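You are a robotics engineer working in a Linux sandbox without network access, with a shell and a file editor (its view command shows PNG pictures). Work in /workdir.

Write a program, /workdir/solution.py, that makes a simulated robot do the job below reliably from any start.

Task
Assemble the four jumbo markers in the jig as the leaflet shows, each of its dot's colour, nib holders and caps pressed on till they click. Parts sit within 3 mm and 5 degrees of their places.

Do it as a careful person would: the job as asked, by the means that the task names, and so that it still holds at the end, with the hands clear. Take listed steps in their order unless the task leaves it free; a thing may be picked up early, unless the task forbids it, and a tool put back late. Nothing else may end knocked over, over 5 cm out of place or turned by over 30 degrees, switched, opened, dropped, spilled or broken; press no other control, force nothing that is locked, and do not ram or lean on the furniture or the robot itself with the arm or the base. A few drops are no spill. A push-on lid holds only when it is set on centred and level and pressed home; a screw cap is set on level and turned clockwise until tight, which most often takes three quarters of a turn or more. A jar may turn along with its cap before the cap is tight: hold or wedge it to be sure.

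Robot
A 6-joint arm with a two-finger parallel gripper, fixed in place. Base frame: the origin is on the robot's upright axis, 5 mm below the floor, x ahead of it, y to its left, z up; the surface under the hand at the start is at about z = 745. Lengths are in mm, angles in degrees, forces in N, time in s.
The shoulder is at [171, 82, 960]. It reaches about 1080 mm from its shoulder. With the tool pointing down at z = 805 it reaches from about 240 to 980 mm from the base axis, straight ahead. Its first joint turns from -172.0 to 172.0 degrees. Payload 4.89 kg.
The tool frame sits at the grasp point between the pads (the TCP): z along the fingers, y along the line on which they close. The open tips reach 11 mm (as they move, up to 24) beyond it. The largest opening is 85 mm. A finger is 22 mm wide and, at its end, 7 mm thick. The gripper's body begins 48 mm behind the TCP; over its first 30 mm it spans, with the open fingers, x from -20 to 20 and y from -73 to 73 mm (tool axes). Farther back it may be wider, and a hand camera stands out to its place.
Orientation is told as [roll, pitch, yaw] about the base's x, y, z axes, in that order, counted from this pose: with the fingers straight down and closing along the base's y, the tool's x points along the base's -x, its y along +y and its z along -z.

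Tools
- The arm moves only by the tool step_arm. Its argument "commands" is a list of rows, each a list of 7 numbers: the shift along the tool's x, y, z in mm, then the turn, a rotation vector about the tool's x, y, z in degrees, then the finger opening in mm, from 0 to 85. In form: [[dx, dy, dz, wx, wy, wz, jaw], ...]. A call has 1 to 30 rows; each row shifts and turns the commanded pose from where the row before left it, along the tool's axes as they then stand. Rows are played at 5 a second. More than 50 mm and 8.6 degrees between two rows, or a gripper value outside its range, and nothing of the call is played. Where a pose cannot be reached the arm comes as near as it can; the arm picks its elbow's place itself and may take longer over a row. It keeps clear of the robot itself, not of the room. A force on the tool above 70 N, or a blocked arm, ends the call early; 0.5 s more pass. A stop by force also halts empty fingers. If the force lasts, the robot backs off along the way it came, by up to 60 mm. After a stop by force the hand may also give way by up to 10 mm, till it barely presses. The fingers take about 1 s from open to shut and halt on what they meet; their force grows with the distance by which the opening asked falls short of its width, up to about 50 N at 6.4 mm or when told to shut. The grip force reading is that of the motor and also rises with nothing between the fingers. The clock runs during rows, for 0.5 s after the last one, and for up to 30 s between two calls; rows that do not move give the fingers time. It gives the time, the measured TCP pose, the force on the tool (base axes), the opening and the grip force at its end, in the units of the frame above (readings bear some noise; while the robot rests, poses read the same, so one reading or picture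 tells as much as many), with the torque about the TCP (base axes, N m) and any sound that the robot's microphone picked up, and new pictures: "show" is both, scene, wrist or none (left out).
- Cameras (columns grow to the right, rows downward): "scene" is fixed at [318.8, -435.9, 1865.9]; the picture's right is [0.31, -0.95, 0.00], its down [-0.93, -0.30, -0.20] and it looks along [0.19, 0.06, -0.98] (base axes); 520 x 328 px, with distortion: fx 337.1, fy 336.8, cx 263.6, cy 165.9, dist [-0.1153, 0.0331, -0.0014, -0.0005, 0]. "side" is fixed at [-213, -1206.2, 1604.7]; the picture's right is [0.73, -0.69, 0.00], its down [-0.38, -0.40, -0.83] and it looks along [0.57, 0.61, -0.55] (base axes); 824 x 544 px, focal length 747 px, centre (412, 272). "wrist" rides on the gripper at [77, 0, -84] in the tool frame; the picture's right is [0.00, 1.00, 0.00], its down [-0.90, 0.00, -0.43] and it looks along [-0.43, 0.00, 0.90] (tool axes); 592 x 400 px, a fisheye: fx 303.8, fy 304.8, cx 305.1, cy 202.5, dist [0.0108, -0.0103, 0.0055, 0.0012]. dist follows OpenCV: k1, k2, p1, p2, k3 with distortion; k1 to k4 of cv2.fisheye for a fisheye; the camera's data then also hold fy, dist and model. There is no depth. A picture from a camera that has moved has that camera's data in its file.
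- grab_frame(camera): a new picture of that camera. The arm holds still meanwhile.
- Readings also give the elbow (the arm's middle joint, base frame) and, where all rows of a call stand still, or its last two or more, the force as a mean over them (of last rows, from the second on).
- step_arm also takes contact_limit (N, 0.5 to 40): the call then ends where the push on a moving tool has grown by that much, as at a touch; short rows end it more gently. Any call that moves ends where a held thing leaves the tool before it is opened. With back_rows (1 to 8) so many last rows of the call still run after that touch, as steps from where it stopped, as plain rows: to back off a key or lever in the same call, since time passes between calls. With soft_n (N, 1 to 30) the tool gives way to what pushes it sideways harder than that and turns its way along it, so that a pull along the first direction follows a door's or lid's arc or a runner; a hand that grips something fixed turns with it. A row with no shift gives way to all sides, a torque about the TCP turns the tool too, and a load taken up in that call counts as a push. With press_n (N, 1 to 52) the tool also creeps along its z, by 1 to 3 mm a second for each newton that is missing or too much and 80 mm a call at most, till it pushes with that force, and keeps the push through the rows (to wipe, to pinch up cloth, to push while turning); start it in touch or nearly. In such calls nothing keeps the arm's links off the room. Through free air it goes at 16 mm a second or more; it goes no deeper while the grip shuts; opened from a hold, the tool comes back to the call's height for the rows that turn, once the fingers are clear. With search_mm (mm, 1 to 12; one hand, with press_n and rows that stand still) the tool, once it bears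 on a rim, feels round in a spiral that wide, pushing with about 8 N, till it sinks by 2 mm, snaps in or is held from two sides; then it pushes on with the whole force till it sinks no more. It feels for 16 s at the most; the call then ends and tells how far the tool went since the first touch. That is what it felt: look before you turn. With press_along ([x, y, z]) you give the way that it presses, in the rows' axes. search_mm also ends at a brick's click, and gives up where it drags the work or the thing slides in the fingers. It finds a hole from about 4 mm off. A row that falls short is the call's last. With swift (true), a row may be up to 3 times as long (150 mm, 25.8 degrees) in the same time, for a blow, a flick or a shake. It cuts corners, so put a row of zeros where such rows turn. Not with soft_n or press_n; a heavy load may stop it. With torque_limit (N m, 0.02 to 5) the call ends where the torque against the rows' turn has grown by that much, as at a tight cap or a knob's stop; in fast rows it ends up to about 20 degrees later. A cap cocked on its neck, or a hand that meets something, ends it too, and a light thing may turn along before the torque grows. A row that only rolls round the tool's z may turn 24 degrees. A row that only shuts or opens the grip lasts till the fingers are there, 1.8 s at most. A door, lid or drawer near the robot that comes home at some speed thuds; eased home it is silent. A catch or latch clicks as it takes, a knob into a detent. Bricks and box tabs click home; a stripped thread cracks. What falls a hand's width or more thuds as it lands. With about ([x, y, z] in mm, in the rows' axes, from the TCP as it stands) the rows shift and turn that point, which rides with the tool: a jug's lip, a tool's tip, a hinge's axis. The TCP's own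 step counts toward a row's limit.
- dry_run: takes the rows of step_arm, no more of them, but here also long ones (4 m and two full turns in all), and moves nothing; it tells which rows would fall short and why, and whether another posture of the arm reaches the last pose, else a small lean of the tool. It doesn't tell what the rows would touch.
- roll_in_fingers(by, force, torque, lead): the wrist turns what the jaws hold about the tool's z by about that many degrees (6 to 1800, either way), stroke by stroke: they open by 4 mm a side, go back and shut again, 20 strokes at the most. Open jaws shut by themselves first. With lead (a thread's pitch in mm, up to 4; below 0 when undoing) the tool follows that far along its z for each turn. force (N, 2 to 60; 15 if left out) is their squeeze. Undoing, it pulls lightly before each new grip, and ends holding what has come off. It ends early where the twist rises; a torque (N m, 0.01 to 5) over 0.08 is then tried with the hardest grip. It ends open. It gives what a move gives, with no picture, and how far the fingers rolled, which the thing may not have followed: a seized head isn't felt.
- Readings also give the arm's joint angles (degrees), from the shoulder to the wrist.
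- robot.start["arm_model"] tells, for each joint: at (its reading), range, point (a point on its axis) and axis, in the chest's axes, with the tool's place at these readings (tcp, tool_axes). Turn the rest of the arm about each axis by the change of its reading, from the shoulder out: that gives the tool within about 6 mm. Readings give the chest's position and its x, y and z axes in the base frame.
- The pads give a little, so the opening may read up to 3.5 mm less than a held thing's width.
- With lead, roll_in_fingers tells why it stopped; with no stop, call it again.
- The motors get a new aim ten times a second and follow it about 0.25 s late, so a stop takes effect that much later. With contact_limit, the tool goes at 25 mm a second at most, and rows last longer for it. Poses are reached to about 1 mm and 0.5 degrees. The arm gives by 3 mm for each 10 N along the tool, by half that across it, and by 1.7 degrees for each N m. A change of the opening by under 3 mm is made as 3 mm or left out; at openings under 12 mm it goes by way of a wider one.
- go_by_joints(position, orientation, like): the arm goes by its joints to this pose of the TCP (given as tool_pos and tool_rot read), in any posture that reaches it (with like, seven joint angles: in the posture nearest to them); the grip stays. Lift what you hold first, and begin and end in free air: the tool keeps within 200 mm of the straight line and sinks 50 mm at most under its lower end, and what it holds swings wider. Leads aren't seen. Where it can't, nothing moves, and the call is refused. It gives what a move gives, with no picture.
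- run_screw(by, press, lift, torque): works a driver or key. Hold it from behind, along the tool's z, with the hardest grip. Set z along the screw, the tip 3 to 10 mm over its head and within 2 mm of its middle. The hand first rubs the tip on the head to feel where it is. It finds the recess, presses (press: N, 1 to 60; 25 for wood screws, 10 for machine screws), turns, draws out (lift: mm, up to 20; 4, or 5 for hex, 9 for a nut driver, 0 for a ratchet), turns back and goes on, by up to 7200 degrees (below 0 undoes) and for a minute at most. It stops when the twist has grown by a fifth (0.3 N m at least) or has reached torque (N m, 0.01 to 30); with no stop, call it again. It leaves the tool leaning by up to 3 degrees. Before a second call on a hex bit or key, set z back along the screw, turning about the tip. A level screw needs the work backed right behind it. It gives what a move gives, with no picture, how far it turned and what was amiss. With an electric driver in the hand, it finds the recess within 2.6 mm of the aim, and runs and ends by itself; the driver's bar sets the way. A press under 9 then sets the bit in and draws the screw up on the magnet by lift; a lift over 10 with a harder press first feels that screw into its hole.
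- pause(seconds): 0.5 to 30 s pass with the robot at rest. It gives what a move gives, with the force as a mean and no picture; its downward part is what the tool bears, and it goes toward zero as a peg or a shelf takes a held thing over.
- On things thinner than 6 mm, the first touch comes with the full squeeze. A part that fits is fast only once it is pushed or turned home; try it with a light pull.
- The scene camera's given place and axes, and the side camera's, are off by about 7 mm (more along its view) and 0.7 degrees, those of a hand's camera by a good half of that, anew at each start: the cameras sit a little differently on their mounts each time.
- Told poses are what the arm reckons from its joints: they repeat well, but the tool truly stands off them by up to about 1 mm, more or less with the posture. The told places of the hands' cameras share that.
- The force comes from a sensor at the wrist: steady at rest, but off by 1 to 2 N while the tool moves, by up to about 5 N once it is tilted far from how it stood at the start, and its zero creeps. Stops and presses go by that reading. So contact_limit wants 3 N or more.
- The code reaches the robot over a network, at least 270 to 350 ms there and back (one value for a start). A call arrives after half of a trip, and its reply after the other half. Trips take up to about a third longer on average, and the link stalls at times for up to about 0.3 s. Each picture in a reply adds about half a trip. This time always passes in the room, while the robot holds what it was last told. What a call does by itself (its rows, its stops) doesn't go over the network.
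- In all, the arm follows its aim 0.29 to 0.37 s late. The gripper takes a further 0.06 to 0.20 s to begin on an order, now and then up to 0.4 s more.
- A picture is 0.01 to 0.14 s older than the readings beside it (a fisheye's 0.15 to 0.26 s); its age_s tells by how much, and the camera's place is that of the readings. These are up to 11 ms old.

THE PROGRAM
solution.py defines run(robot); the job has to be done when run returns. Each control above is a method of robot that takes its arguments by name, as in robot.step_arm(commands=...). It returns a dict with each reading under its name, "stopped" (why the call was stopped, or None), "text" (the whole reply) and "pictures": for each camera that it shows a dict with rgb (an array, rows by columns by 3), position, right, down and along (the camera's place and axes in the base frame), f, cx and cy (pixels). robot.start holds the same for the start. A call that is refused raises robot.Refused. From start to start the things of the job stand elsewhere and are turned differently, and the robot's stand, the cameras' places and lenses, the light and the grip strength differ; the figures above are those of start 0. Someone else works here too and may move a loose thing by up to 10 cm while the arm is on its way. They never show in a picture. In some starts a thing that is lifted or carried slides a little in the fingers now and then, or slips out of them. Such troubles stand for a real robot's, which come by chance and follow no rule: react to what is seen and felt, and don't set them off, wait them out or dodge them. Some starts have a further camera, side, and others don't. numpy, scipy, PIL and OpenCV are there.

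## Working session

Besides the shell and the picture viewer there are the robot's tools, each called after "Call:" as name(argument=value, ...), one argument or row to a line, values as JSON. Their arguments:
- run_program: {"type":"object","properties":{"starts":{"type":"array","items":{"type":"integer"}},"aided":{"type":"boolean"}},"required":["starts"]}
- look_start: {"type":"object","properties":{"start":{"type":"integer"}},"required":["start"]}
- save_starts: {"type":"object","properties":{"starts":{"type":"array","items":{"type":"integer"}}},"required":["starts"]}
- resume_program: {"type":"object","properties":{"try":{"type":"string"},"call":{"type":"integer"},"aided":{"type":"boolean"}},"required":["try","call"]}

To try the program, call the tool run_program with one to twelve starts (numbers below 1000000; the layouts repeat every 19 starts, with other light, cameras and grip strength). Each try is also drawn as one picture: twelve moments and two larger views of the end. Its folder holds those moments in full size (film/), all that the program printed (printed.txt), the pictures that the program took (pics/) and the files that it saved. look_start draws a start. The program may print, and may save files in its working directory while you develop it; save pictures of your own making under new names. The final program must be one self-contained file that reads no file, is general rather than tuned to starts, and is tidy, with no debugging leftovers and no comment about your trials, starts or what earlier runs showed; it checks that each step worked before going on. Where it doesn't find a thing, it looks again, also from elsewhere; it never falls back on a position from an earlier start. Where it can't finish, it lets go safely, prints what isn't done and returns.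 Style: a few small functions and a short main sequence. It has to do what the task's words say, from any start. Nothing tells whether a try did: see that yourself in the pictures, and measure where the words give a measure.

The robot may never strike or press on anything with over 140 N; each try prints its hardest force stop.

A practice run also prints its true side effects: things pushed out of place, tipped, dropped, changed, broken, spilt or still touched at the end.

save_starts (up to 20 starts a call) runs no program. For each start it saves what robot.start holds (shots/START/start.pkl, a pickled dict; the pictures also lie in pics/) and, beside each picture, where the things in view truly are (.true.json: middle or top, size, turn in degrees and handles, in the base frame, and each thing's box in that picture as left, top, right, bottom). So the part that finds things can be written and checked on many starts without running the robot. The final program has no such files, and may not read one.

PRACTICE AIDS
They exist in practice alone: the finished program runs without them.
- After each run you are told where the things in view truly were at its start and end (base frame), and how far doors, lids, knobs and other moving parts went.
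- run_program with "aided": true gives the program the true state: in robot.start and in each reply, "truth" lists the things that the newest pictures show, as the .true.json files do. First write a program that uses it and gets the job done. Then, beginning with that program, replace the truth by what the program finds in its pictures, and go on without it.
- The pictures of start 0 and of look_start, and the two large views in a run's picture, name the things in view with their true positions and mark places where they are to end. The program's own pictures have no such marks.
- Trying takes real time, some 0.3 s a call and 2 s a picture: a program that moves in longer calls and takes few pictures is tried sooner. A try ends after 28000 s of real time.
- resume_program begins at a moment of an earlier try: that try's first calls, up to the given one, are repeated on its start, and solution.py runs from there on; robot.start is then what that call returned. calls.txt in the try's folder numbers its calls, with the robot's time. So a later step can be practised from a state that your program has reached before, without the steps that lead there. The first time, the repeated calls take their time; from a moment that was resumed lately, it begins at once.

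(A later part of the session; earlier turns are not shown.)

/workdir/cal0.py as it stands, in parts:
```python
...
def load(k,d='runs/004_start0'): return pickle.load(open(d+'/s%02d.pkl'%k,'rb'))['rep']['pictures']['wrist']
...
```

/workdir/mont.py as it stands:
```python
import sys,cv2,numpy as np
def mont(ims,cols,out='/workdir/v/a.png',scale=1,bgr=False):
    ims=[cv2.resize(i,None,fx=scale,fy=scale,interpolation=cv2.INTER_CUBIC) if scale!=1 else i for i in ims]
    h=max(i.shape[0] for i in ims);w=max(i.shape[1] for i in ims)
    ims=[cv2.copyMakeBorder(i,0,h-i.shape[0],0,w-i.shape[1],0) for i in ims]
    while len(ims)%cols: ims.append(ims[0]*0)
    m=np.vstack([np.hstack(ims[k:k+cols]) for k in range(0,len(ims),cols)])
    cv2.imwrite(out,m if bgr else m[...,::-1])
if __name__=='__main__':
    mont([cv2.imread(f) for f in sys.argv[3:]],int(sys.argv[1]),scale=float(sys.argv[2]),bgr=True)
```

View /workdir/v/a.png

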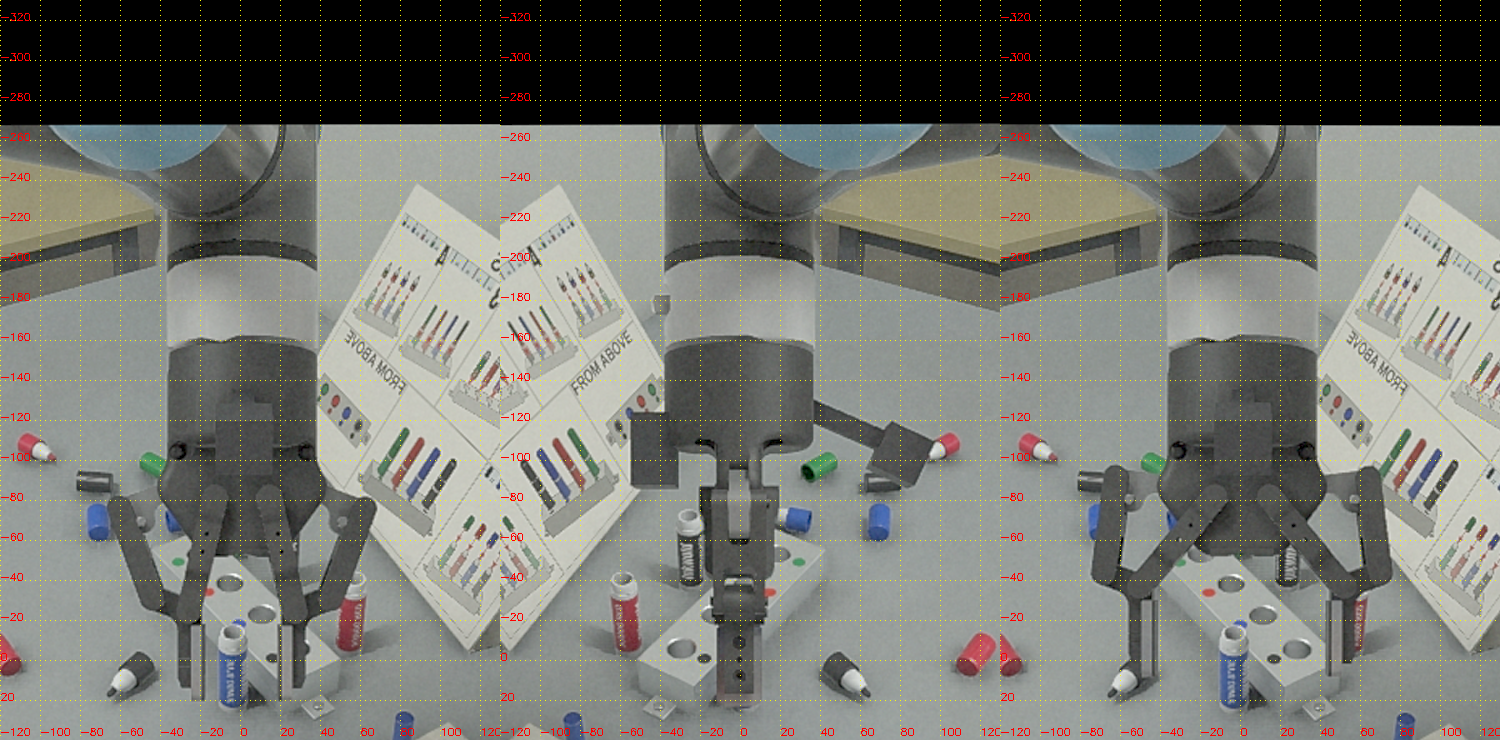

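```bash
cd /workdir
mkdir -p src; cat > src/10_head.py <<'E'
"""Assembles four jumbo markers in the jig: barrels, ink cores, nib holders, caps.

Lengths are in mm and angles in degrees, in the robot's base frame unless said otherwise.
"""
import itertools
from dataclasses import dataclass, replace

import cv2
import numpy as np
from scipy.optimize import least_squares
from scipy.spatial.transform import Rotation

COLOURS = ("black", "blue", "red", "green")
UP = np.array([0.0, 0.0, 1.0])
TOOL_DOWN = np.diag([-1.0, 1.0, -1.0])
ROUGH_TABLE_Z = 742.0

# The kit's measures at scale 1; the scale of the kit at hand comes from the pitch of the jig's dots.
PITCH, DOT_RADIUS, DOT_TO_HOLE, JIG_HEIGHT = 52.0, 6.3, 24.0, 37.0


class Trouble(Exception):
    """A step did not work out."""


# ---------------------------------------------------------------- geometry

def unit(v):
    return v / np.linalg.norm(v, axis=-1, keepdims=True)


def turn(vector):
    """The rotation matrix of a rotation vector."""
    return Rotation.from_rotvec(vector, degrees=True).as_matrix()


def turn_of(matrix):
    """The rotation vector of a rotation matrix."""
    return Rotation.from_matrix(matrix).as_rotvec(degrees=True)


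def heading(yaw):
    return np.array([np.cos(np.radians(yaw)), np.sin(np.radians(yaw)), 0.0])


def yaw_of(v):
    return np.degrees(np.arctan2(v[1], v[0]))


def wrap(angle):
    return (angle + 180.0) % 360.0 - 180.0


def angle_between(a, b):
    return np.degrees(np.arccos(np.clip(a @ b, -1.0, 1.0)))


def pointing(yaw, pitch=0.0, roll=0.0):
    """The tool's axes when it points down, faces `yaw`, and is pitched forward and rolled from there."""
    return turn(yaw * UP) @ turn([0, -pitch, 0]) @ turn([roll, 0, 0]) @ TOOL_DOWN


def across(axis):
    """Two unit vectors at right angles to `axis`; the first is level."""
    first = np.cross(UP, axis)
    first = unit(first) if first @ first > 1e-8 else heading(0)
    return first, np.cross(axis, first)

E
cat > src/20_arm.py <<'E'

# ---------------------------------------------------------------- the arm

SHOULDER = np.array([60.0, 0.0, 960.0])
UPPER_ARM, FOREARM, WRIST_OFFSET, WRIST_LINK, HAND_LENGTH = 425.0, 392.0, 134.0, 100.0, 242.0


def posture(p, R):
    """For tool poses (n x 3, n x 3 x 3): whether the arm takes them with ease, and its wrist's points."""
    x, z = R[..., 0], R[..., 2]
    wrist = p - HAND_LENGTH * z - SHOULDER
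    span = np.maximum(np.hypot(wrist[:, 0], wrist[:, 1]), WRIST_OFFSET)
    base = np.arctan2(wrist[:, 1], wrist[:, 0]) - np.arcsin(WRIST_OFFSET / span)
    out = np.stack([np.cos(base), np.sin(base), 0 * base], -1)
    left = np.cross(UP, out)
    link = unit(np.cross(z, left) + 1e-9)
    inner = wrist - WRIST_LINK * link
    reach, rise = (inner * out).sum(-1), inner[:, 2]
    bend = np.arccos(np.clip((reach ** 2 + rise ** 2 - UPPER_ARM ** 2 - FOREARM ** 2)
                             / (2 * UPPER_ARM * FOREARM), -1, 1))
    lift = np.arctan2(reach, rise) - np.arctan2(FOREARM * np.sin(bend), UPPER_ARM + FOREARM * np.cos(bend))
    pitch = lift + bend + np.arctan2(link[:, 2], (link * out).sum(-1))
    roll = np.arctan2((np.cross(x, link) * z).sum(-1), -(link * x).sum(-1))
    easy = ((bend > np.radians(16)) & (bend < np.radians(150)) & (reach > 170) & (np.abs(base) < np.radians(160))
            & (pitch < np.radians(255)) & (pitch > np.radians(-50)) & (np.abs((z * left).sum(-1)) < 0.92)
            & (np.abs(roll) < np.radians(168)) & (z[:, 2] < -0.3) & (np.hypot(p[:, 0], p[:, 1]) > 300))
    joints = np.stack([wrist, wrist + 20 * link, inner + 25 * left, inner - 60 * left, inner - 140 * left], 1)
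    return easy, joints + SHOULDER


def swing_and_twist(p, R):
    """Splits the tool's axes into a lean and a yaw, the yaw counted so that the last joint never wraps."""
    axis = np.cross(-UP, R[:, 2])
    swing = axis / max(np.linalg.norm(axis), 1e-9) * angle_between(-UP, R[:, 2])
    wrist = p - HAND_LENGTH * R[:, 2] - SHOULDER
    base = yaw_of(wrist) - np.degrees(np.arcsin(min(1.0, WRIST_OFFSET / np.hypot(*wrist[:2]))))
    return swing, base + wrap(yaw_of(-(turn(-swing) @ R)[:, 0]) - base)


def poses_between(start, end, step=45.0):
    """Poses from `start` (left out) to `end`, a row apart; long ways curve round the robot."""
    (p0, R0), (p1, R1) = start, end
    (swing0, twist0), (swing1, twist1) = swing_and_twist(p0, R0), swing_and_twist(p1, R1)
    polar0, polar1 = (np.array([np.hypot(*p[:2]), np.arctan2(p[1], p[0]), p[2]]) for p in (p0, p1))
    length = np.linalg.norm((polar1 - polar0) * [1, max(polar0[0], polar1[0]), 1])
    turning = np.linalg.norm(swing1 - swing0), abs(twist1 - twist0)
    lean = np.sin(np.radians(max(np.linalg.norm(swing0), np.linalg.norm(swing1)) / 2))
    count = int(max(length / step, (np.hypot(*turning) + lean * turning[0]) / 8.0)) + 1
    t = np.linspace(0, 1, count + 1)[1:, None]
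    if length > 200:
        r, a, z = (polar0 + t * (polar1 - polar0)).T
        p = np.stack([r * np.cos(a), r * np.sin(a), z], -1)
    else:
        p = p0 + t * (p1 - p0)
    return p, turn(swing0 + t * (swing1 - swing0)) @ turn((twist0 + t * (twist1 - twist0)) * UP) @ TOOL_DOWN


class Arm:
    """Moves the tool through poses of the base frame and keeps the last readings."""

    def __init__(self, robot):
        self.robot, self.jaw, self.sounds = robot, 85.0, ""
        self.read(robot.start)
        self.aim = self.pose

    def read(self, reply):
        self.pose = (np.array(reply["tool_pos"], float),
                     Rotation.from_euler("xyz", reply["tool_rot"], degrees=True).as_matrix() @ TOOL_DOWN)
        self.force, self.opening = np.array(reply["wrist_force"], float), reply["opening"]
        self.stopped = reply["stopped"]
        self.sounds += str(reply.get("heard", ""))

    def play(self, rows, aim, **options):
        """One call; `aim` is the pose that its rows lead to."""
        self.read(self.robot.step_arm(commands=np.asarray(rows, float).tolist(), **options))
        shift, twist = self.pose[0] - aim[0], turn_of(self.pose[1] @ aim[1].T)
        astray = np.linalg.norm(shift) > 3 or np.linalg.norm(twist) > 2
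        share = 1.0 if self.stopped or astray else 0.25
        self.aim = aim[0] + share * shift, turn(share * twist) @ aim[1]
        return not self.stopped and not astray

    def move(self, *waypoints, step=45.0, **options):
        """Goes through the waypoints; tells whether the last one was reached."""
        legs = [poses_between(a, b, step) for a, b in zip((self.aim,) + waypoints, waypoints)]
        path = [pose for leg in legs for pose in zip(*leg)]
        for first in range(0, len(path), 30):
            part = path[first:first + 30]
            rows = [[*(R0.T @ (p1 - p0)), *turn_of(R0.T @ R1), self.jaw]
                    for (p0, R0), (p1, R1) in zip([self.aim] + part, part)]
            if not self.play(rows, part[-1], **options):
                return False
        return True

    def shift(self, by, **options):
        return self.move((self.aim[0] + by, self.aim[1]), **options)

    def wait(self, rows=1, **options):
        self.play([[0, 0, 0, 0, 0, 0, self.jaw]] * rows, self.aim, **options)

    def grip(self, opening):
        self.jaw = float(np.clip(opening, 0, 85))
        self.wait()

E
cat > src/30_view.py <<'E'

# ---------------------------------------------------------------- pictures

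CAMERA = np.array([77.0, 0.0, -84.0])
CAMERA_AXIS = np.array([-0.43, 0.0, 0.90])


class View:
    """A picture of the wrist camera, with a mask for each colour."""

    def __init__(self, picture, pose, opening):
        self.picture, self.tool, self.opening = picture, pose, opening
        self.focal = np.array([picture["f"], picture["fy"]])
        self.middle = np.array([picture["cx"], picture["cy"]])
        self.remount(np.zeros(6))
        self.find_colours()

    def remount(self, mount):
        """Places the camera by its told pose and `mount`, a shift and a turn in its own axes."""
        left, _, right = np.linalg.svd(np.array([self.picture[k] for k in ("right", "down", "along")]).T)
        self.eye = self.picture["position"] + left @ right @ mount[:3]
        self.axes = left @ right @ turn(mount[3:])

    def bend(self, angle):
        k, a2 = self.picture["dist"], angle * angle
        return 1 + a2 * (k[0] + a2 * (k[1] + a2 * (k[2] + a2 * k[3])))

    def pixels(self, points):
        q = (points - self.eye) @ self.axes
        off = np.maximum(np.hypot(q[..., 0], q[..., 1]), 1e-9)
        angle = np.arctan2(off, q[..., 2])
        return q[..., :2] * (angle * self.bend(angle) / off)[..., None] * self.focal + self.middle

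    def rays(self, pixels):
        m = (pixels - self.middle) / self.focal
        angle = off = np.maximum(np.linalg.norm(m, axis=-1, keepdims=True), 1e-9)
        for _ in range(3):
            angle = off / self.bend(angle)
        return np.concatenate([m * np.sin(angle) / off, np.cos(angle)], -1) @ self.axes.T

    def on_level(self, pixels, z):
        rays = self.rays(pixels)
        return self.eye + rays * (z - self.eye[2]) / np.minimum(rays[..., 2:], -1e-3)

    def find_colours(self):
        rgb = cv2.GaussianBlur(self.picture["rgb"].astype(np.float32), (0, 0), 0.6)
        grey = np.median(rgb[20:240:4, 100:-100:4].reshape(-1, 3), 0)
        self.rgb = rgb = rgb * (grey.mean() / grey).astype(np.float32)
        self.masks = {}
        for colour, k in (("red", 0), ("green", 1), ("blue", 2)):
            lead = rgb[..., k] - np.maximum(rgb[..., k - 1], rgb[..., k - 2])
            self.masks[colour] = lead > 0.28 * rgb[..., k] + 0.03 * grey.mean()
        self.light = rgb.mean(-1)
        around = cv2.medianBlur(self.light[::4, ::4].clip(0, 255).astype(np.uint8), 31)
        around = cv2.resize(around, self.light.shape[::-1]).astype(np.float32)
        self.around = np.maximum(around, 0.7 * grey.mean())
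        coloured = np.any(list(self.masks.values()), 0)
        self.masks["black"] = (rgb.max(-1) < 0.55 * self.around) & ~coloured

    def blobs(self, colour, least=12):
        """The pixels (n x 2) of each patch of that colour."""
        count, labels, stats, _ = cv2.connectedComponentsWithStats(self.masks[colour].astype(np.uint8))
        for label in range(1, count):
            x, y, width, height, area = stats[label]
            if least <= area < 20000:
                yield np.argwhere(labels[y:y + height, x:x + width] == label)[:, ::-1] + [float(x), float(y)]

E
cat > build.sh <<'E'
cd /workdir; cat src/*.py > solution.py; if [ -n "$1" ]; then cat $1.py >> solution.py; fi
E
chmod +x build.sh; ./build.sh; cat > t1.py <<'E'
from solution import *
import pickle
from mont import mont
def show(v):
    o=np.full(v.rgb.shape,200,np.uint8)
    for c,col in zip(COLOURS,[(0,0,0),(0,0,255),(255,0,0),(0,180,0)]): o[v.masks[c]]=col
    return o
if __name__=='__main__':
    L=[]
    for i in range(39):
        if i==23: continue
        p=pickle.load(open(f'shots/{i}/start.pkl','rb'))['pictures']['wrist']; g=np.median(p['rgb'][20:240:4,100:-100:4].reshape(-1,3),0); L.append((g.mean(),i,p,g))
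    L.sort(key=lambda t:t[0]); print([(i,g.astype(int).tolist()) for _,i,_,g in L[::3]])
    ims=[]
    for k in (0,1,-1): ims+= [L[k][2]['rgb']]
    ims+=[show(View(L[k][2],None,85)) for k in (0,1,-1)]
    mont(ims,3)
E
python3 t1.py
```

```text
[(33, [81, 86, 84]), (35, [96, 98, 103]), (12, [97, 101, 109]), (38, [113, 110, 104]), (11, [107, 114, 111]), (10, [119, 110, 108]), (13, [113, 120, 116]), (31, [118, 123, 117]), (30, [126, 121, 124]), (0, [133, 135, 125]), (32, [138, 134, 135]), (1, [140, 143, 131]), (4, [154, 159, 156])]
```

View /workdir/v/a.png

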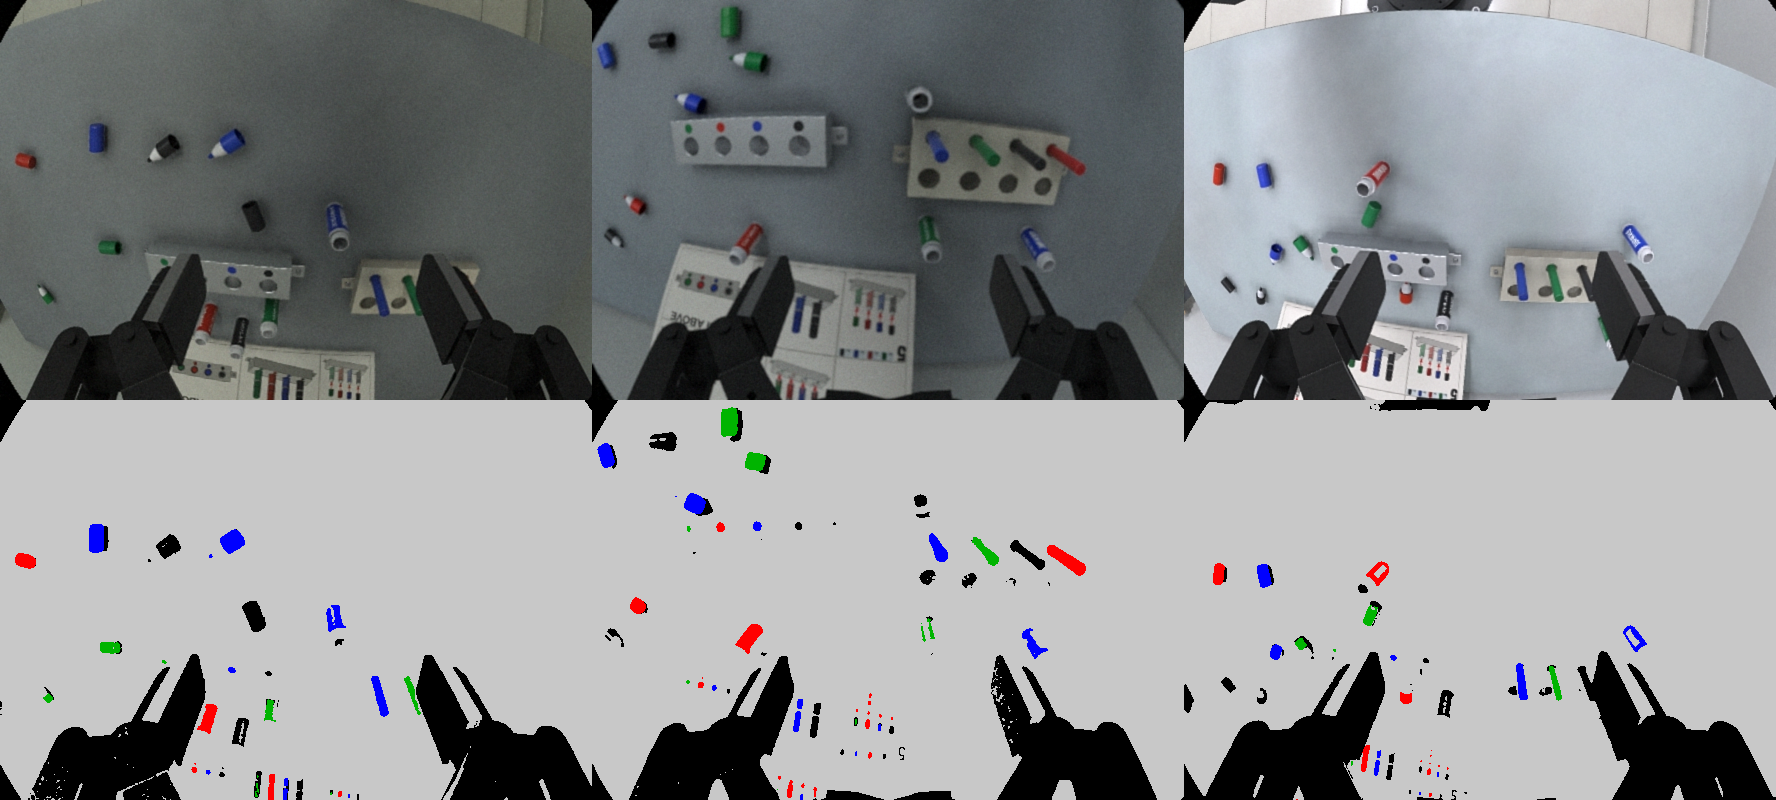

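```bash
cd /workdir; sed -i 's/lead > 0.28 \* rgb\[..., k\] + 0.03 \* grey.mean()/lead > 0.16 * rgb[..., k] + 0.03 * grey.mean()/; s/rgb.max(-1) < 0.55 \* self.around/rgb.max(-1) < 0.6 * self.around/' src/30_view.py
cat > src/40_jig.py <<'E'

# ---------------------------------------------------------------- the jig and the camera's true mount

@dataclass
class Jig:
    middle: np.ndarray      # of the row of dots
    yaw: float              # from the dots toward the holes
    scale: float
    order: tuple            # the dots' colours from right to left

    @property
    def axes(self):
        return turn(self.yaw * UP)

    @property
    def table(self):
        return self.middle[2] - JIG_HEIGHT * self.scale

    def dot(self, colour):
        return self.middle + heading(self.yaw + 90) * (self.order.index(colour) - 1.5) * PITCH * self.scale

    def hole(self, colour):
        return self.dot(colour) + heading(self.yaw) * DOT_TO_HOLE * self.scale


def round_spots(view, colour, z):
    """Pixel and place of each patch that could be a dot of that colour lying at height z."""
    spots = []
    for pixels in view.blobs(colour, least=6):
        points = view.on_level(pixels, z)
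        small, large = 2 * np.sqrt(np.linalg.eigvalsh(np.cov(points[:, :2].T)).clip(0))
        inside = pixels.min() > 0 and np.all(pixels.max(0) < np.array(view.light.shape[::-1]) - 1)
        if inside and 0.45 * DOT_RADIUS < small and large < min(1.4 * DOT_RADIUS, 1.25 * small + 0.5):
            spots.append((pixels.mean(0), points.mean(0)))
    return spots


def spot_jig(view):
    """The jig, if the picture shows four dots of the four colours evenly spaced in a row."""
    spots = [[place for _, place in round_spots(view, colour, ROUGH_TABLE_Z + JIG_HEIGHT)] for colour in COLOURS]
    best, least = None, 2.5
    for places in map(np.array, itertools.product(*spots)):
        middle = places.mean(0)
        if np.abs(places - middle).max() > 2 * PITCH:
            continue
        along = np.linalg.svd(places - middle)[2][0]
        along *= np.sign(np.cross(middle, along)[2])
        ranks = np.argsort((places - middle) @ along)
        steps = np.arange(4) - 1.5
        pitch = steps @ (places[ranks] @ along) / (steps @ steps)
        error = np.abs(places[ranks] - middle - pitch * steps[:, None] * along).max()
        if error < least and 0.85 < pitch / PITCH < 1.2:
            best, least = Jig(middle, yaw_of(along) - 90, pitch / PITCH, tuple(COLOURS[k] for k in ranks)), error
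    return best


def fit_mount(views, jig):
    """The camera's mount and the jig that explain the dots in all pictures best."""
    def jig_of(x):
        return replace(jig, middle=x[6:9], yaw=x[9], scale=x[10] / PITCH)

    def misfit(x):
        for view in views:
            view.remount(x[:6])
        guess = jig_of(x)
        return np.concatenate([view.pixels(guess.dot(colour)) - pixel for view, colour, pixel in seen]
                              + [x[:3] / 20, x[3:6] / 2])

    x = np.r_[np.zeros(6), jig.middle, jig.yaw, jig.scale * PITCH]
    for reach in (20.0, 6.0, 3.0):
        guess = jig_of(x)
        seen = [(view, colour, pixel) for view in views for colour in COLOURS
                for pixel, place in round_spots(view, colour, guess.middle[2])
                if np.linalg.norm(place - guess.dot(colour)) < reach]
        if len(seen) < 2 * len(views):
            raise Trouble("the jig's dots were seen too seldom")
        x = least_squares(misfit, x, loss="soft_l1" if reach > 10 else "cauchy", f_scale=0.4).x
    if np.median(np.abs(misfit(x))) > 0.6:
        raise Trouble("the pictures of the jig disagree")
    return x[:6], jig_of(x)

E
cat > collect.py <<'E'
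def run(robot):
    import pickle,sys
    sys.stdout=open('log.txt','w',buffering=1)
    arm=Arm(robot); data=[]
    def view(tag):
        rep=robot.grab_frame(camera='wrist'); data.append((tag,rep['pictures']['wrist'],arm.pose,arm.opening,rep['truth'])); return View(rep['pictures']['wrist'],arm.pose,arm.opening)
    def look(target,R,dist):
        p=target-R@(CAMERA+dist*unit(np.array([-.27,0,.96])))
        if not posture(p[None],R[None])[0][0]: return False
        ok=arm.move((p,R)); arm.wait(); 
        if not ok: print('short',arm.stopped,p,arm.pose[0])
        return True
    jig=None
    for az in (-20,20,-60,60):
        arm.move((560*heading(az)+1000*UP,pointing(az,15))); jig=spot_jig(view('search'))
        if jig: break
    print(az,jig); V=[]
    for yaw,pitch,roll,d in [(0,0,0,300),(90,0,0,260),(0,0,25,270),(0,25,0,300),(0,0,-25,270),(-90,0,0,260),(0,-20,0,260),(0,0,0,230)]:
        if look(jig.middle,pointing(jig.yaw+yaw,pitch,roll),d): V.append(view('cal'))
    mount,jig=fit_mount(V,jig); print(mount.round(2),jig,jig.table)
    arm.shift(200*UP)
    for v,u in [(-80,0),(-80,260),(-80,520),(200,480),(200,240),(200,0),(200,-240),(200,-480),(-80,-520),(-80,-260)]:
        T=jig.middle+jig.axes@[v,u,-37]
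        for pitch in ((15,30,45) if v>0 else (-10,0,15,30,45)):
            if look(T,pointing(yaw_of(T),pitch),440 if v>0 else 400): view('survey'); break
    truth={(t['name'],tuple(t['centre'])):t for d in data for t in d[4]}
    for t in sorted(truth.values(),key=lambda t:yaw_of(t['centre'])):
        T=np.array(t['centre']); q=(T-jig.middle)@jig.axes
        if t['name'][0]=='i' and int(t['centre'][1])%2: continue
        for pitch in ((20,35) if q[0]>100 else (0,20,35)):
            if look(T,pointing(yaw_of(T),pitch),235): view('near'); break
    pickle.dump((data,mount,(jig.middle,jig.yaw,jig.scale,jig.order),{k:v for k,v in robot.start.items()}),open('data.pkl','wb'))
E
./build.sh collect; python3 - <<'E'
from solution import *
import pickle
for i in range(39):
    if i==23: continue
    s=pickle.load(open(f'shots/{i}/start.pkl','rb')); j=spot_jig(View(s['pictures']['wrist'],None,85))
    if j: print(i,j.middle.round(),round(j.yaw),round(j.scale,2),end='; ')
E
```

```text
0 [ 569. -327.  779.] -4 1.01; 1 [384. 495. 779.] 45 1.02; 4 [ 530. -334.  779.] -3 0.96; 7 [ 623. -180.  779.] -2 1.05; 9 [ 358. -583.  779.] -39 1.06; 10 [ 649. -146.  779.] 2 1.0; 13 [599. 311. 779.] 52 1.02; 15 [ 570. -267.  779.] 1 1.04; 16 [636. -62. 779.] 7 1.02; 17 [ 291. -620.  779.] -52 1.0; 18 [ 545. -187.  779.] -2 1.05; 19 [ 571. -329.  779.] -3 1.02; 20 [391. 503. 779.] 45 1.02; 25 [ 706. -249.  779.] -43 1.05; 26 [ 614. -185.  779.] -2 1.02; 28 [ 354. -583.  779.] -39 1.04; 29 [ 654. -141.  779.] 2 1.01; 30 [ 602. -333.  779.] -43 1.05; 31 [ 614. -182.  779.] -2 1.03; 32 [611. 290. 779.] 52 0.98; 37 [ 545. -189.  779.] -2 1.05; 38 [ 574. -328.  779.] -4 1.03; 
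```

Call:
run_program(
  starts=[19,15,33,11],
  aided=true,
)

```text
start 19: the program ran to its end; ended at 133 s after 102 calls; force stops 0; side effects: none; picture: runs/010_start19/film.png
truly, at the start (base frame, mm): marker barrel middle [547.0, -110.0, 788.0], turned -58.0 degrees; ink core middle [604.0, 16.0, 796.0], turned -94.0 degrees; marker barrel middle [745.0, 65.0, 788.0], turned -145.0 degrees; ink core middle [598.0, -90.0, 796.0], turned -94.0 degrees; marker barrel middle [734.0, -345.0, 788.0], turned -70.0 degrees; ink core middle [608.0, 68.0, 796.0], turned -94.0 degrees; marker barrel middle [722.0, -91.0, 788.0], turned 163.0 degrees; ink core middle [601.0, -37.0, 796.0], turned -94.0 degrees; nib holder middle [768.0, -710.0, 757.0], turned 48.0 degrees; jumbo cap middle [437.0, -457.0, 757.0], turned -101.0 degrees; nib holder middle [531.0, -418.0, 757.0], turned -115.0 degrees; jumbo cap middle [427.0, -592.0, 757.0], turned 20.0 degrees; nib holder middle [684.0, -600.0, 757.0], turned -121.0 degrees; jumbo cap middle [624.0, -788.0, 757.0], turned 158.0 degrees; nib holder middle [492.0, -318.0, 757.0], turned -107.0 degrees; jumbo cap middle [439.0, -339.0, 757.0], turned -3.0 degrees
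truly, at the end (base frame, mm): marker barrel middle [547.0, -110.0, 788.0], turned -58.0 degrees; ink core middle [604.0, 16.0, 796.0], turned -94.0 degrees; marker barrel middle [745.0, 65.0, 788.0], turned -145.0 degrees; ink core middle [598.0, -90.0, 796.0], turned -94.0 degrees; marker barrel middle [734.0, -345.0, 788.0], turned -70.0 degrees; ink core middle [608.0, 68.0, 796.0], turned -94.0 degrees; marker barrel middle [722.0, -91.0, 788.0], turned 163.0 degrees; ink core middle [601.0, -37.0, 796.0], turned -94.0 degrees; nib holder middle [768.0, -710.0, 757.0], turned 48.0 degrees; jumbo cap middle [437.0, -457.0, 757.0], turned -101.0 degrees; nib holder middle [531.0, -418.0, 757.0], turned -115.0 degrees; jumbo cap middle [427.0, -592.0, 757.0], turned 20.0 degrees; nib holder middle [684.0, -600.0, 757.0], turned -121.0 degrees; jumbo cap middle [624.0, -788.0, 757.0], turned 158.0 degrees; nib holder middle [492.0, -318.0, 757.0], turned -107.0 degrees; jumbo cap middle [439.0, -339.0, 757.0], turned -3.0 degrees

start 15: the program ran to its end; ended at 127 s after 99 calls; force stops 0; side effects: none; picture: runs/010_start15/film.png
truly, at the start (base frame, mm): marker barrel middle [502.0, -148.0, 792.0], turned 35.0 degrees; ink core middle [569.0, 77.0, 800.0], turned -88.0 degrees; marker barrel middle [604.0, -111.0, 779.0], turned 60.0 degrees; ink core middle [572.0, -29.0, 800.0], turned -88.0 degrees; marker barrel middle [682.0, -190.0, 792.0], turned 73.0 degrees; ink core middle [567.0, 130.0, 800.0], turned -88.0 degrees; marker barrel middle [604.0, 192.0, 792.0], turned 107.0 degrees; ink core middle [570.0, 24.0, 800.0], turned -88.0 degrees; nib holder middle [438.0, -376.0, 762.0], turned 152.0 degrees; jumbo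 cap middle [676.0, -401.0, 761.0], turned 63.0 degrees; nib holder middle [617.0, -612.0, 762.0], turned 175.0 degrees; jumbo cap middle [761.0, -477.0, 761.0], turned 165.0 degrees; nib holder middle [616.0, -704.0, 762.0], turned 83.0 degrees; jumbo cap middle [737.0, -364.0, 761.0], turned -163.0 degrees; nib holder middle [530.0, -279.0, 762.0], turned 132.0 degrees; jumbo cap middle [486.0, -460.0, 761.0], turned 132.0 degrees
truly, at the end (base frame, mm): marker barrel middle [502.0, -148.0, 792.0], turned 35.0 degrees; ink core middle [569.0, 77.0, 800.0], turned -88.0 degrees; marker barrel middle [604.0, -111.0, 779.0], turned 60.0 degrees; ink core middle [572.0, -29.0, 800.0], turned -88.0 degrees; marker barrel middle [682.0, -190.0, 792.0], turned 73.0 degrees; ink core middle [567.0, 130.0, 800.0], turned -88.0 degrees; marker barrel middle [604.0, 192.0, 792.0], turned 107.0 degrees; ink core middle [570.0, 24.0, 800.0], turned -88.0 degrees; nib holder middle [438.0, -376.0, 762.0], turned 152.0 degrees; jumbo cap middle [676.0, -401.0, 761.0], turned 63.0 degrees; nib holder middle [617.0, -612.0, 762.0], turned 175.0 degrees; jumbo cap middle [761.0, -477.0, 761.0], turned 165.0 degrees; nib holder middle [616.0, -704.0, 762.0], turned 83.0 degrees; jumbo cap middle [737.0, -364.0, 761.0], turned -163.0 degrees; nib holder middle [530.0, -279.0, 762.0], turned 132.0 degrees; jumbo cap middle [486.0, -460.0, 761.0], turned 132.0 degrees

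start 33: the program ran to its end; ended at 128 s after 93 calls; force stops 0; side effects: none; picture: runs/010_start33/film.png
truly, at the start (base frame, mm): marker barrel middle [781.0, -207.0, 780.0], turned 117.0 degrees; ink core middle [674.0, 113.0, 788.0], turned -95.0 degrees; marker barrel middle [561.0, -57.0, 780.0], turned -13.0 degrees; ink core middle [666.0, 9.0, 788.0], turned -95.0 degrees; marker barrel middle [751.0, -259.0, 780.0], turned -110.0 degrees; ink core middle [678.0, 165.0, 788.0], turned -95.0 degrees; marker barrel middle [719.0, -149.0, 780.0], turned -76.0 degrees; ink core middle [670.0, 61.0, 788.0], turned -95.0 degrees; nib holder middle [472.0, -287.0, 750.0], turned -61.0 degrees; jumbo cap middle [566.0, -166.0, 750.0], turned 16.0 degrees; nib holder middle [469.0, -198.0, 750.0], turned -59.0 degrees; jumbo cap middle [445.0, -391.0, 750.0], turned 166.0 degrees; nib holder middle [731.0, -326.0, 750.0], turned 65.0 degrees; jumbo cap middle [468.0, -574.0, 750.0], turned 76.0 degrees; nib holder middle [776.0, -695.0, 750.0], turned -157.0 degrees; jumbo cap middle [630.0, -424.0, 750.0], turned -88.0 degrees
truly, at the end (base frame, mm): marker barrel middle [781.0, -207.0, 780.0], turned 117.0 degrees; ink core middle [674.0, 113.0, 788.0], turned -95.0 degrees; marker barrel middle [561.0, -57.0, 780.0], turned -13.0 degrees; ink core middle [666.0, 9.0, 788.0], turned -95.0 degrees; marker barrel middle [751.0, -259.0, 780.0], turned -110.0 degrees; ink core middle [678.0, 165.0, 788.0], turned -95.0 degrees; marker barrel middle [719.0, -149.0, 780.0], turned -76.0 degrees; ink core middle [670.0, 61.0, 788.0], turned -95.0 degrees; nib holder middle [472.0, -287.0, 750.0], turned -61.0 degrees; jumbo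 cap middle [566.0, -166.0, 750.0], turned 16.0 degrees; nib holder middle [469.0, -198.0, 750.0], turned -59.0 degrees; jumbo cap middle [445.0, -391.0, 750.0], turned 166.0 degrees; nib holder middle [731.0, -326.0, 750.0], turned 65.0 degrees; jumbo cap middle [468.0, -574.0, 750.0], turned 76.0 degrees; nib holder middle [776.0, -695.0, 750.0], turned -157.0 degrees; jumbo cap middle [630.0, -424.0, 750.0], turned -88.0 degrees

start 11: the program ran to its end; ended at 134 s after 99 calls; force stops 0; side effects: none; picture: runs/010_start11/film.png
truly, at the start (base frame, mm): marker barrel middle [762.0, -363.0, 776.0], turned -22.0 degrees; ink core middle [848.0, -93.0, 785.0], turned -134.0 degrees; marker barrel middle [1023.0, -244.0, 776.0], turned -103.0 degrees; ink core middle [771.0, -174.0, 785.0], turned -134.0 degrees; marker barrel middle [789.0, 14.0, 776.0], turned 130.0 degrees; ink core middle [887.0, -53.0, 785.0], turned -134.0 degrees; marker barrel middle [708.0, -23.0, 776.0], turned 48.0 degrees; ink core middle [810.0, -134.0, 785.0], turned -134.0 degrees; nib holder middle [690.0, -467.0, 744.0], turned -49.0 degrees; jumbo cap middle [336.0, -638.0, 744.0], turned 41.0 degrees; nib holder middle [499.0, -561.0, 744.0], turned -86.0 degrees; jumbo cap middle [354.0, -521.0, 744.0], turned -33.0 degrees; nib holder middle [377.0, -449.0, 744.0], turned -155.0 degrees; jumbo cap middle [590.0, -469.0, 744.0], turned -21.0 degrees; nib holder middle [505.0, -731.0, 744.0], turned -117.0 degrees; jumbo cap middle [373.0, -763.0, 744.0], turned -28.0 degrees
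truly, at the end (base frame, mm): marker barrel middle [762.0, -363.0, 776.0], turned -22.0 degrees; ink core middle [848.0, -93.0, 785.0], turned -134.0 degrees; marker barrel middle [1023.0, -244.0, 776.0], turned -103.0 degrees; ink core middle [771.0, -174.0, 785.0], turned -134.0 degrees; marker barrel middle [789.0, 14.0, 776.0], turned 130.0 degrees; ink core middle [887.0, -53.0, 785.0], turned -134.0 degrees; marker barrel middle [708.0, -23.0, 776.0], turned 48.0 degrees; ink core middle [810.0, -134.0, 785.0], turned -134.0 degrees; nib holder middle [690.0, -467.0, 744.0], turned -49.0 degrees; jumbo cap middle [336.0, -638.0, 744.0], turned 41.0 degrees; nib holder middle [499.0, -561.0, 744.0], turned -86.0 degrees; jumbo cap middle [354.0, -521.0, 744.0], turned -33.0 degrees; nib holder middle [377.0, -449.0, 744.0], turned -155.0 degrees; jumbo cap middle [590.0, -469.0, 744.0], turned -21.0 degrees; nib holder middle [505.0, -731.0, 744.0], turned -117.0 degrees; jumbo cap middle [373.0, -763.0, 744.0], turned -28.0 degrees
```

```bash
cd /workdir; for d in $(ls -d runs/* | tail -4); do echo $d; cut -c1-250 $d/log.txt; done
```

```text
runs/010_start11
-20 Jig(middle=array([ 598.03475722, -331.8435571 ,  779.        ]), yaw=np.float64(-43.515509555902135), scale=np.float64(1.0594564800175748), order=('green', 'red', 'blue', 'black'))
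[ 1.02 -0.23  3.54 -0.2  -0.06 -0.04] Jig(middle=array([ 604.36350231, -335.09231429,  771.26005856]), yaw=np.float64(-43.607484009191445), scale=np.float64(1.081115627622051), order=('green', 'red', 'blue', 'black')) 731.2587803335205
runs/010_start15
-20 Jig(middle=array([ 571.27792892, -268.66692627,  779.        ]), yaw=np.float64(1.5568868669135867), scale=np.float64(1.0470421040343898), order=('green', 'red', 'blue', 'black'))
[-0.24  3.01 -1.6   0.43  0.34 -0.14] Jig(middle=array([ 568.11936977, -264.40375903,  787.35296604]), yaw=np.float64(1.6571170819778807), scale=np.float64(1.0217900924117462), order=('green', 'red', 'blue', 'black')) 749.5467326173145
runs/010_start19
-20 Jig(middle=array([ 571.00929291, -328.34834937,  779.        ]), yaw=np.float64(-3.4569194898361957), scale=np.float64(1.022120796816543), order=('green', 'red', 'blue', 'black'))
[ 0.4   1.12 -2.71 -0.19  0.44  0.1 ] Jig(middle=array([ 571.45582665, -324.49626866,  782.58077019]), yaw=np.float64(-3.459152145926201), scale=np.float64(1.0168984078791115), order=('green', 'red', 'blue', 'black')) 744.9555290988596
runs/010_start33
-20 Jig(middle=array([ 628.4662448 , -219.37686699,  779.        ]), yaw=np.float64(-4.884229478048056), scale=np.float64(0.9987662182558428), order=('green', 'red', 'blue', 'black'))
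[-3.81  2.14  6.71 -0.51  0.07 -0.12] Jig(middle=array([ 636.2673468, -226.112714 ,  774.9872365]), yaw=np.float64(-4.577248104469384), scale=np.float64(1.0069855105451806), order=('green', 'red', 'blue', 'black')) 737.7287726105549
```

```bash
cd /workdir && ls && ls src runs && cat build.sh
```

```text
base.py
build.sh
cal0.pk
cal0.py
collect.py
exp.py
m1.py
m2.py
m3.py
mont.py
pics
pk.py
runs
shots
solution.py
src
start0
t1.py
tr.py
v
runs:
003_start15
004_start0
005_start0
006_start0
007_start0
008_start0
009_start5
010_start11
010_start15
010_start19
010_start33

src:
10_head.py
20_arm.py
30_view.py
40_jig.py
cd /workdir; cat src/*.py > solution.py; if [ -n "$1" ]; then cat $1.py >> solution.py; fi
```

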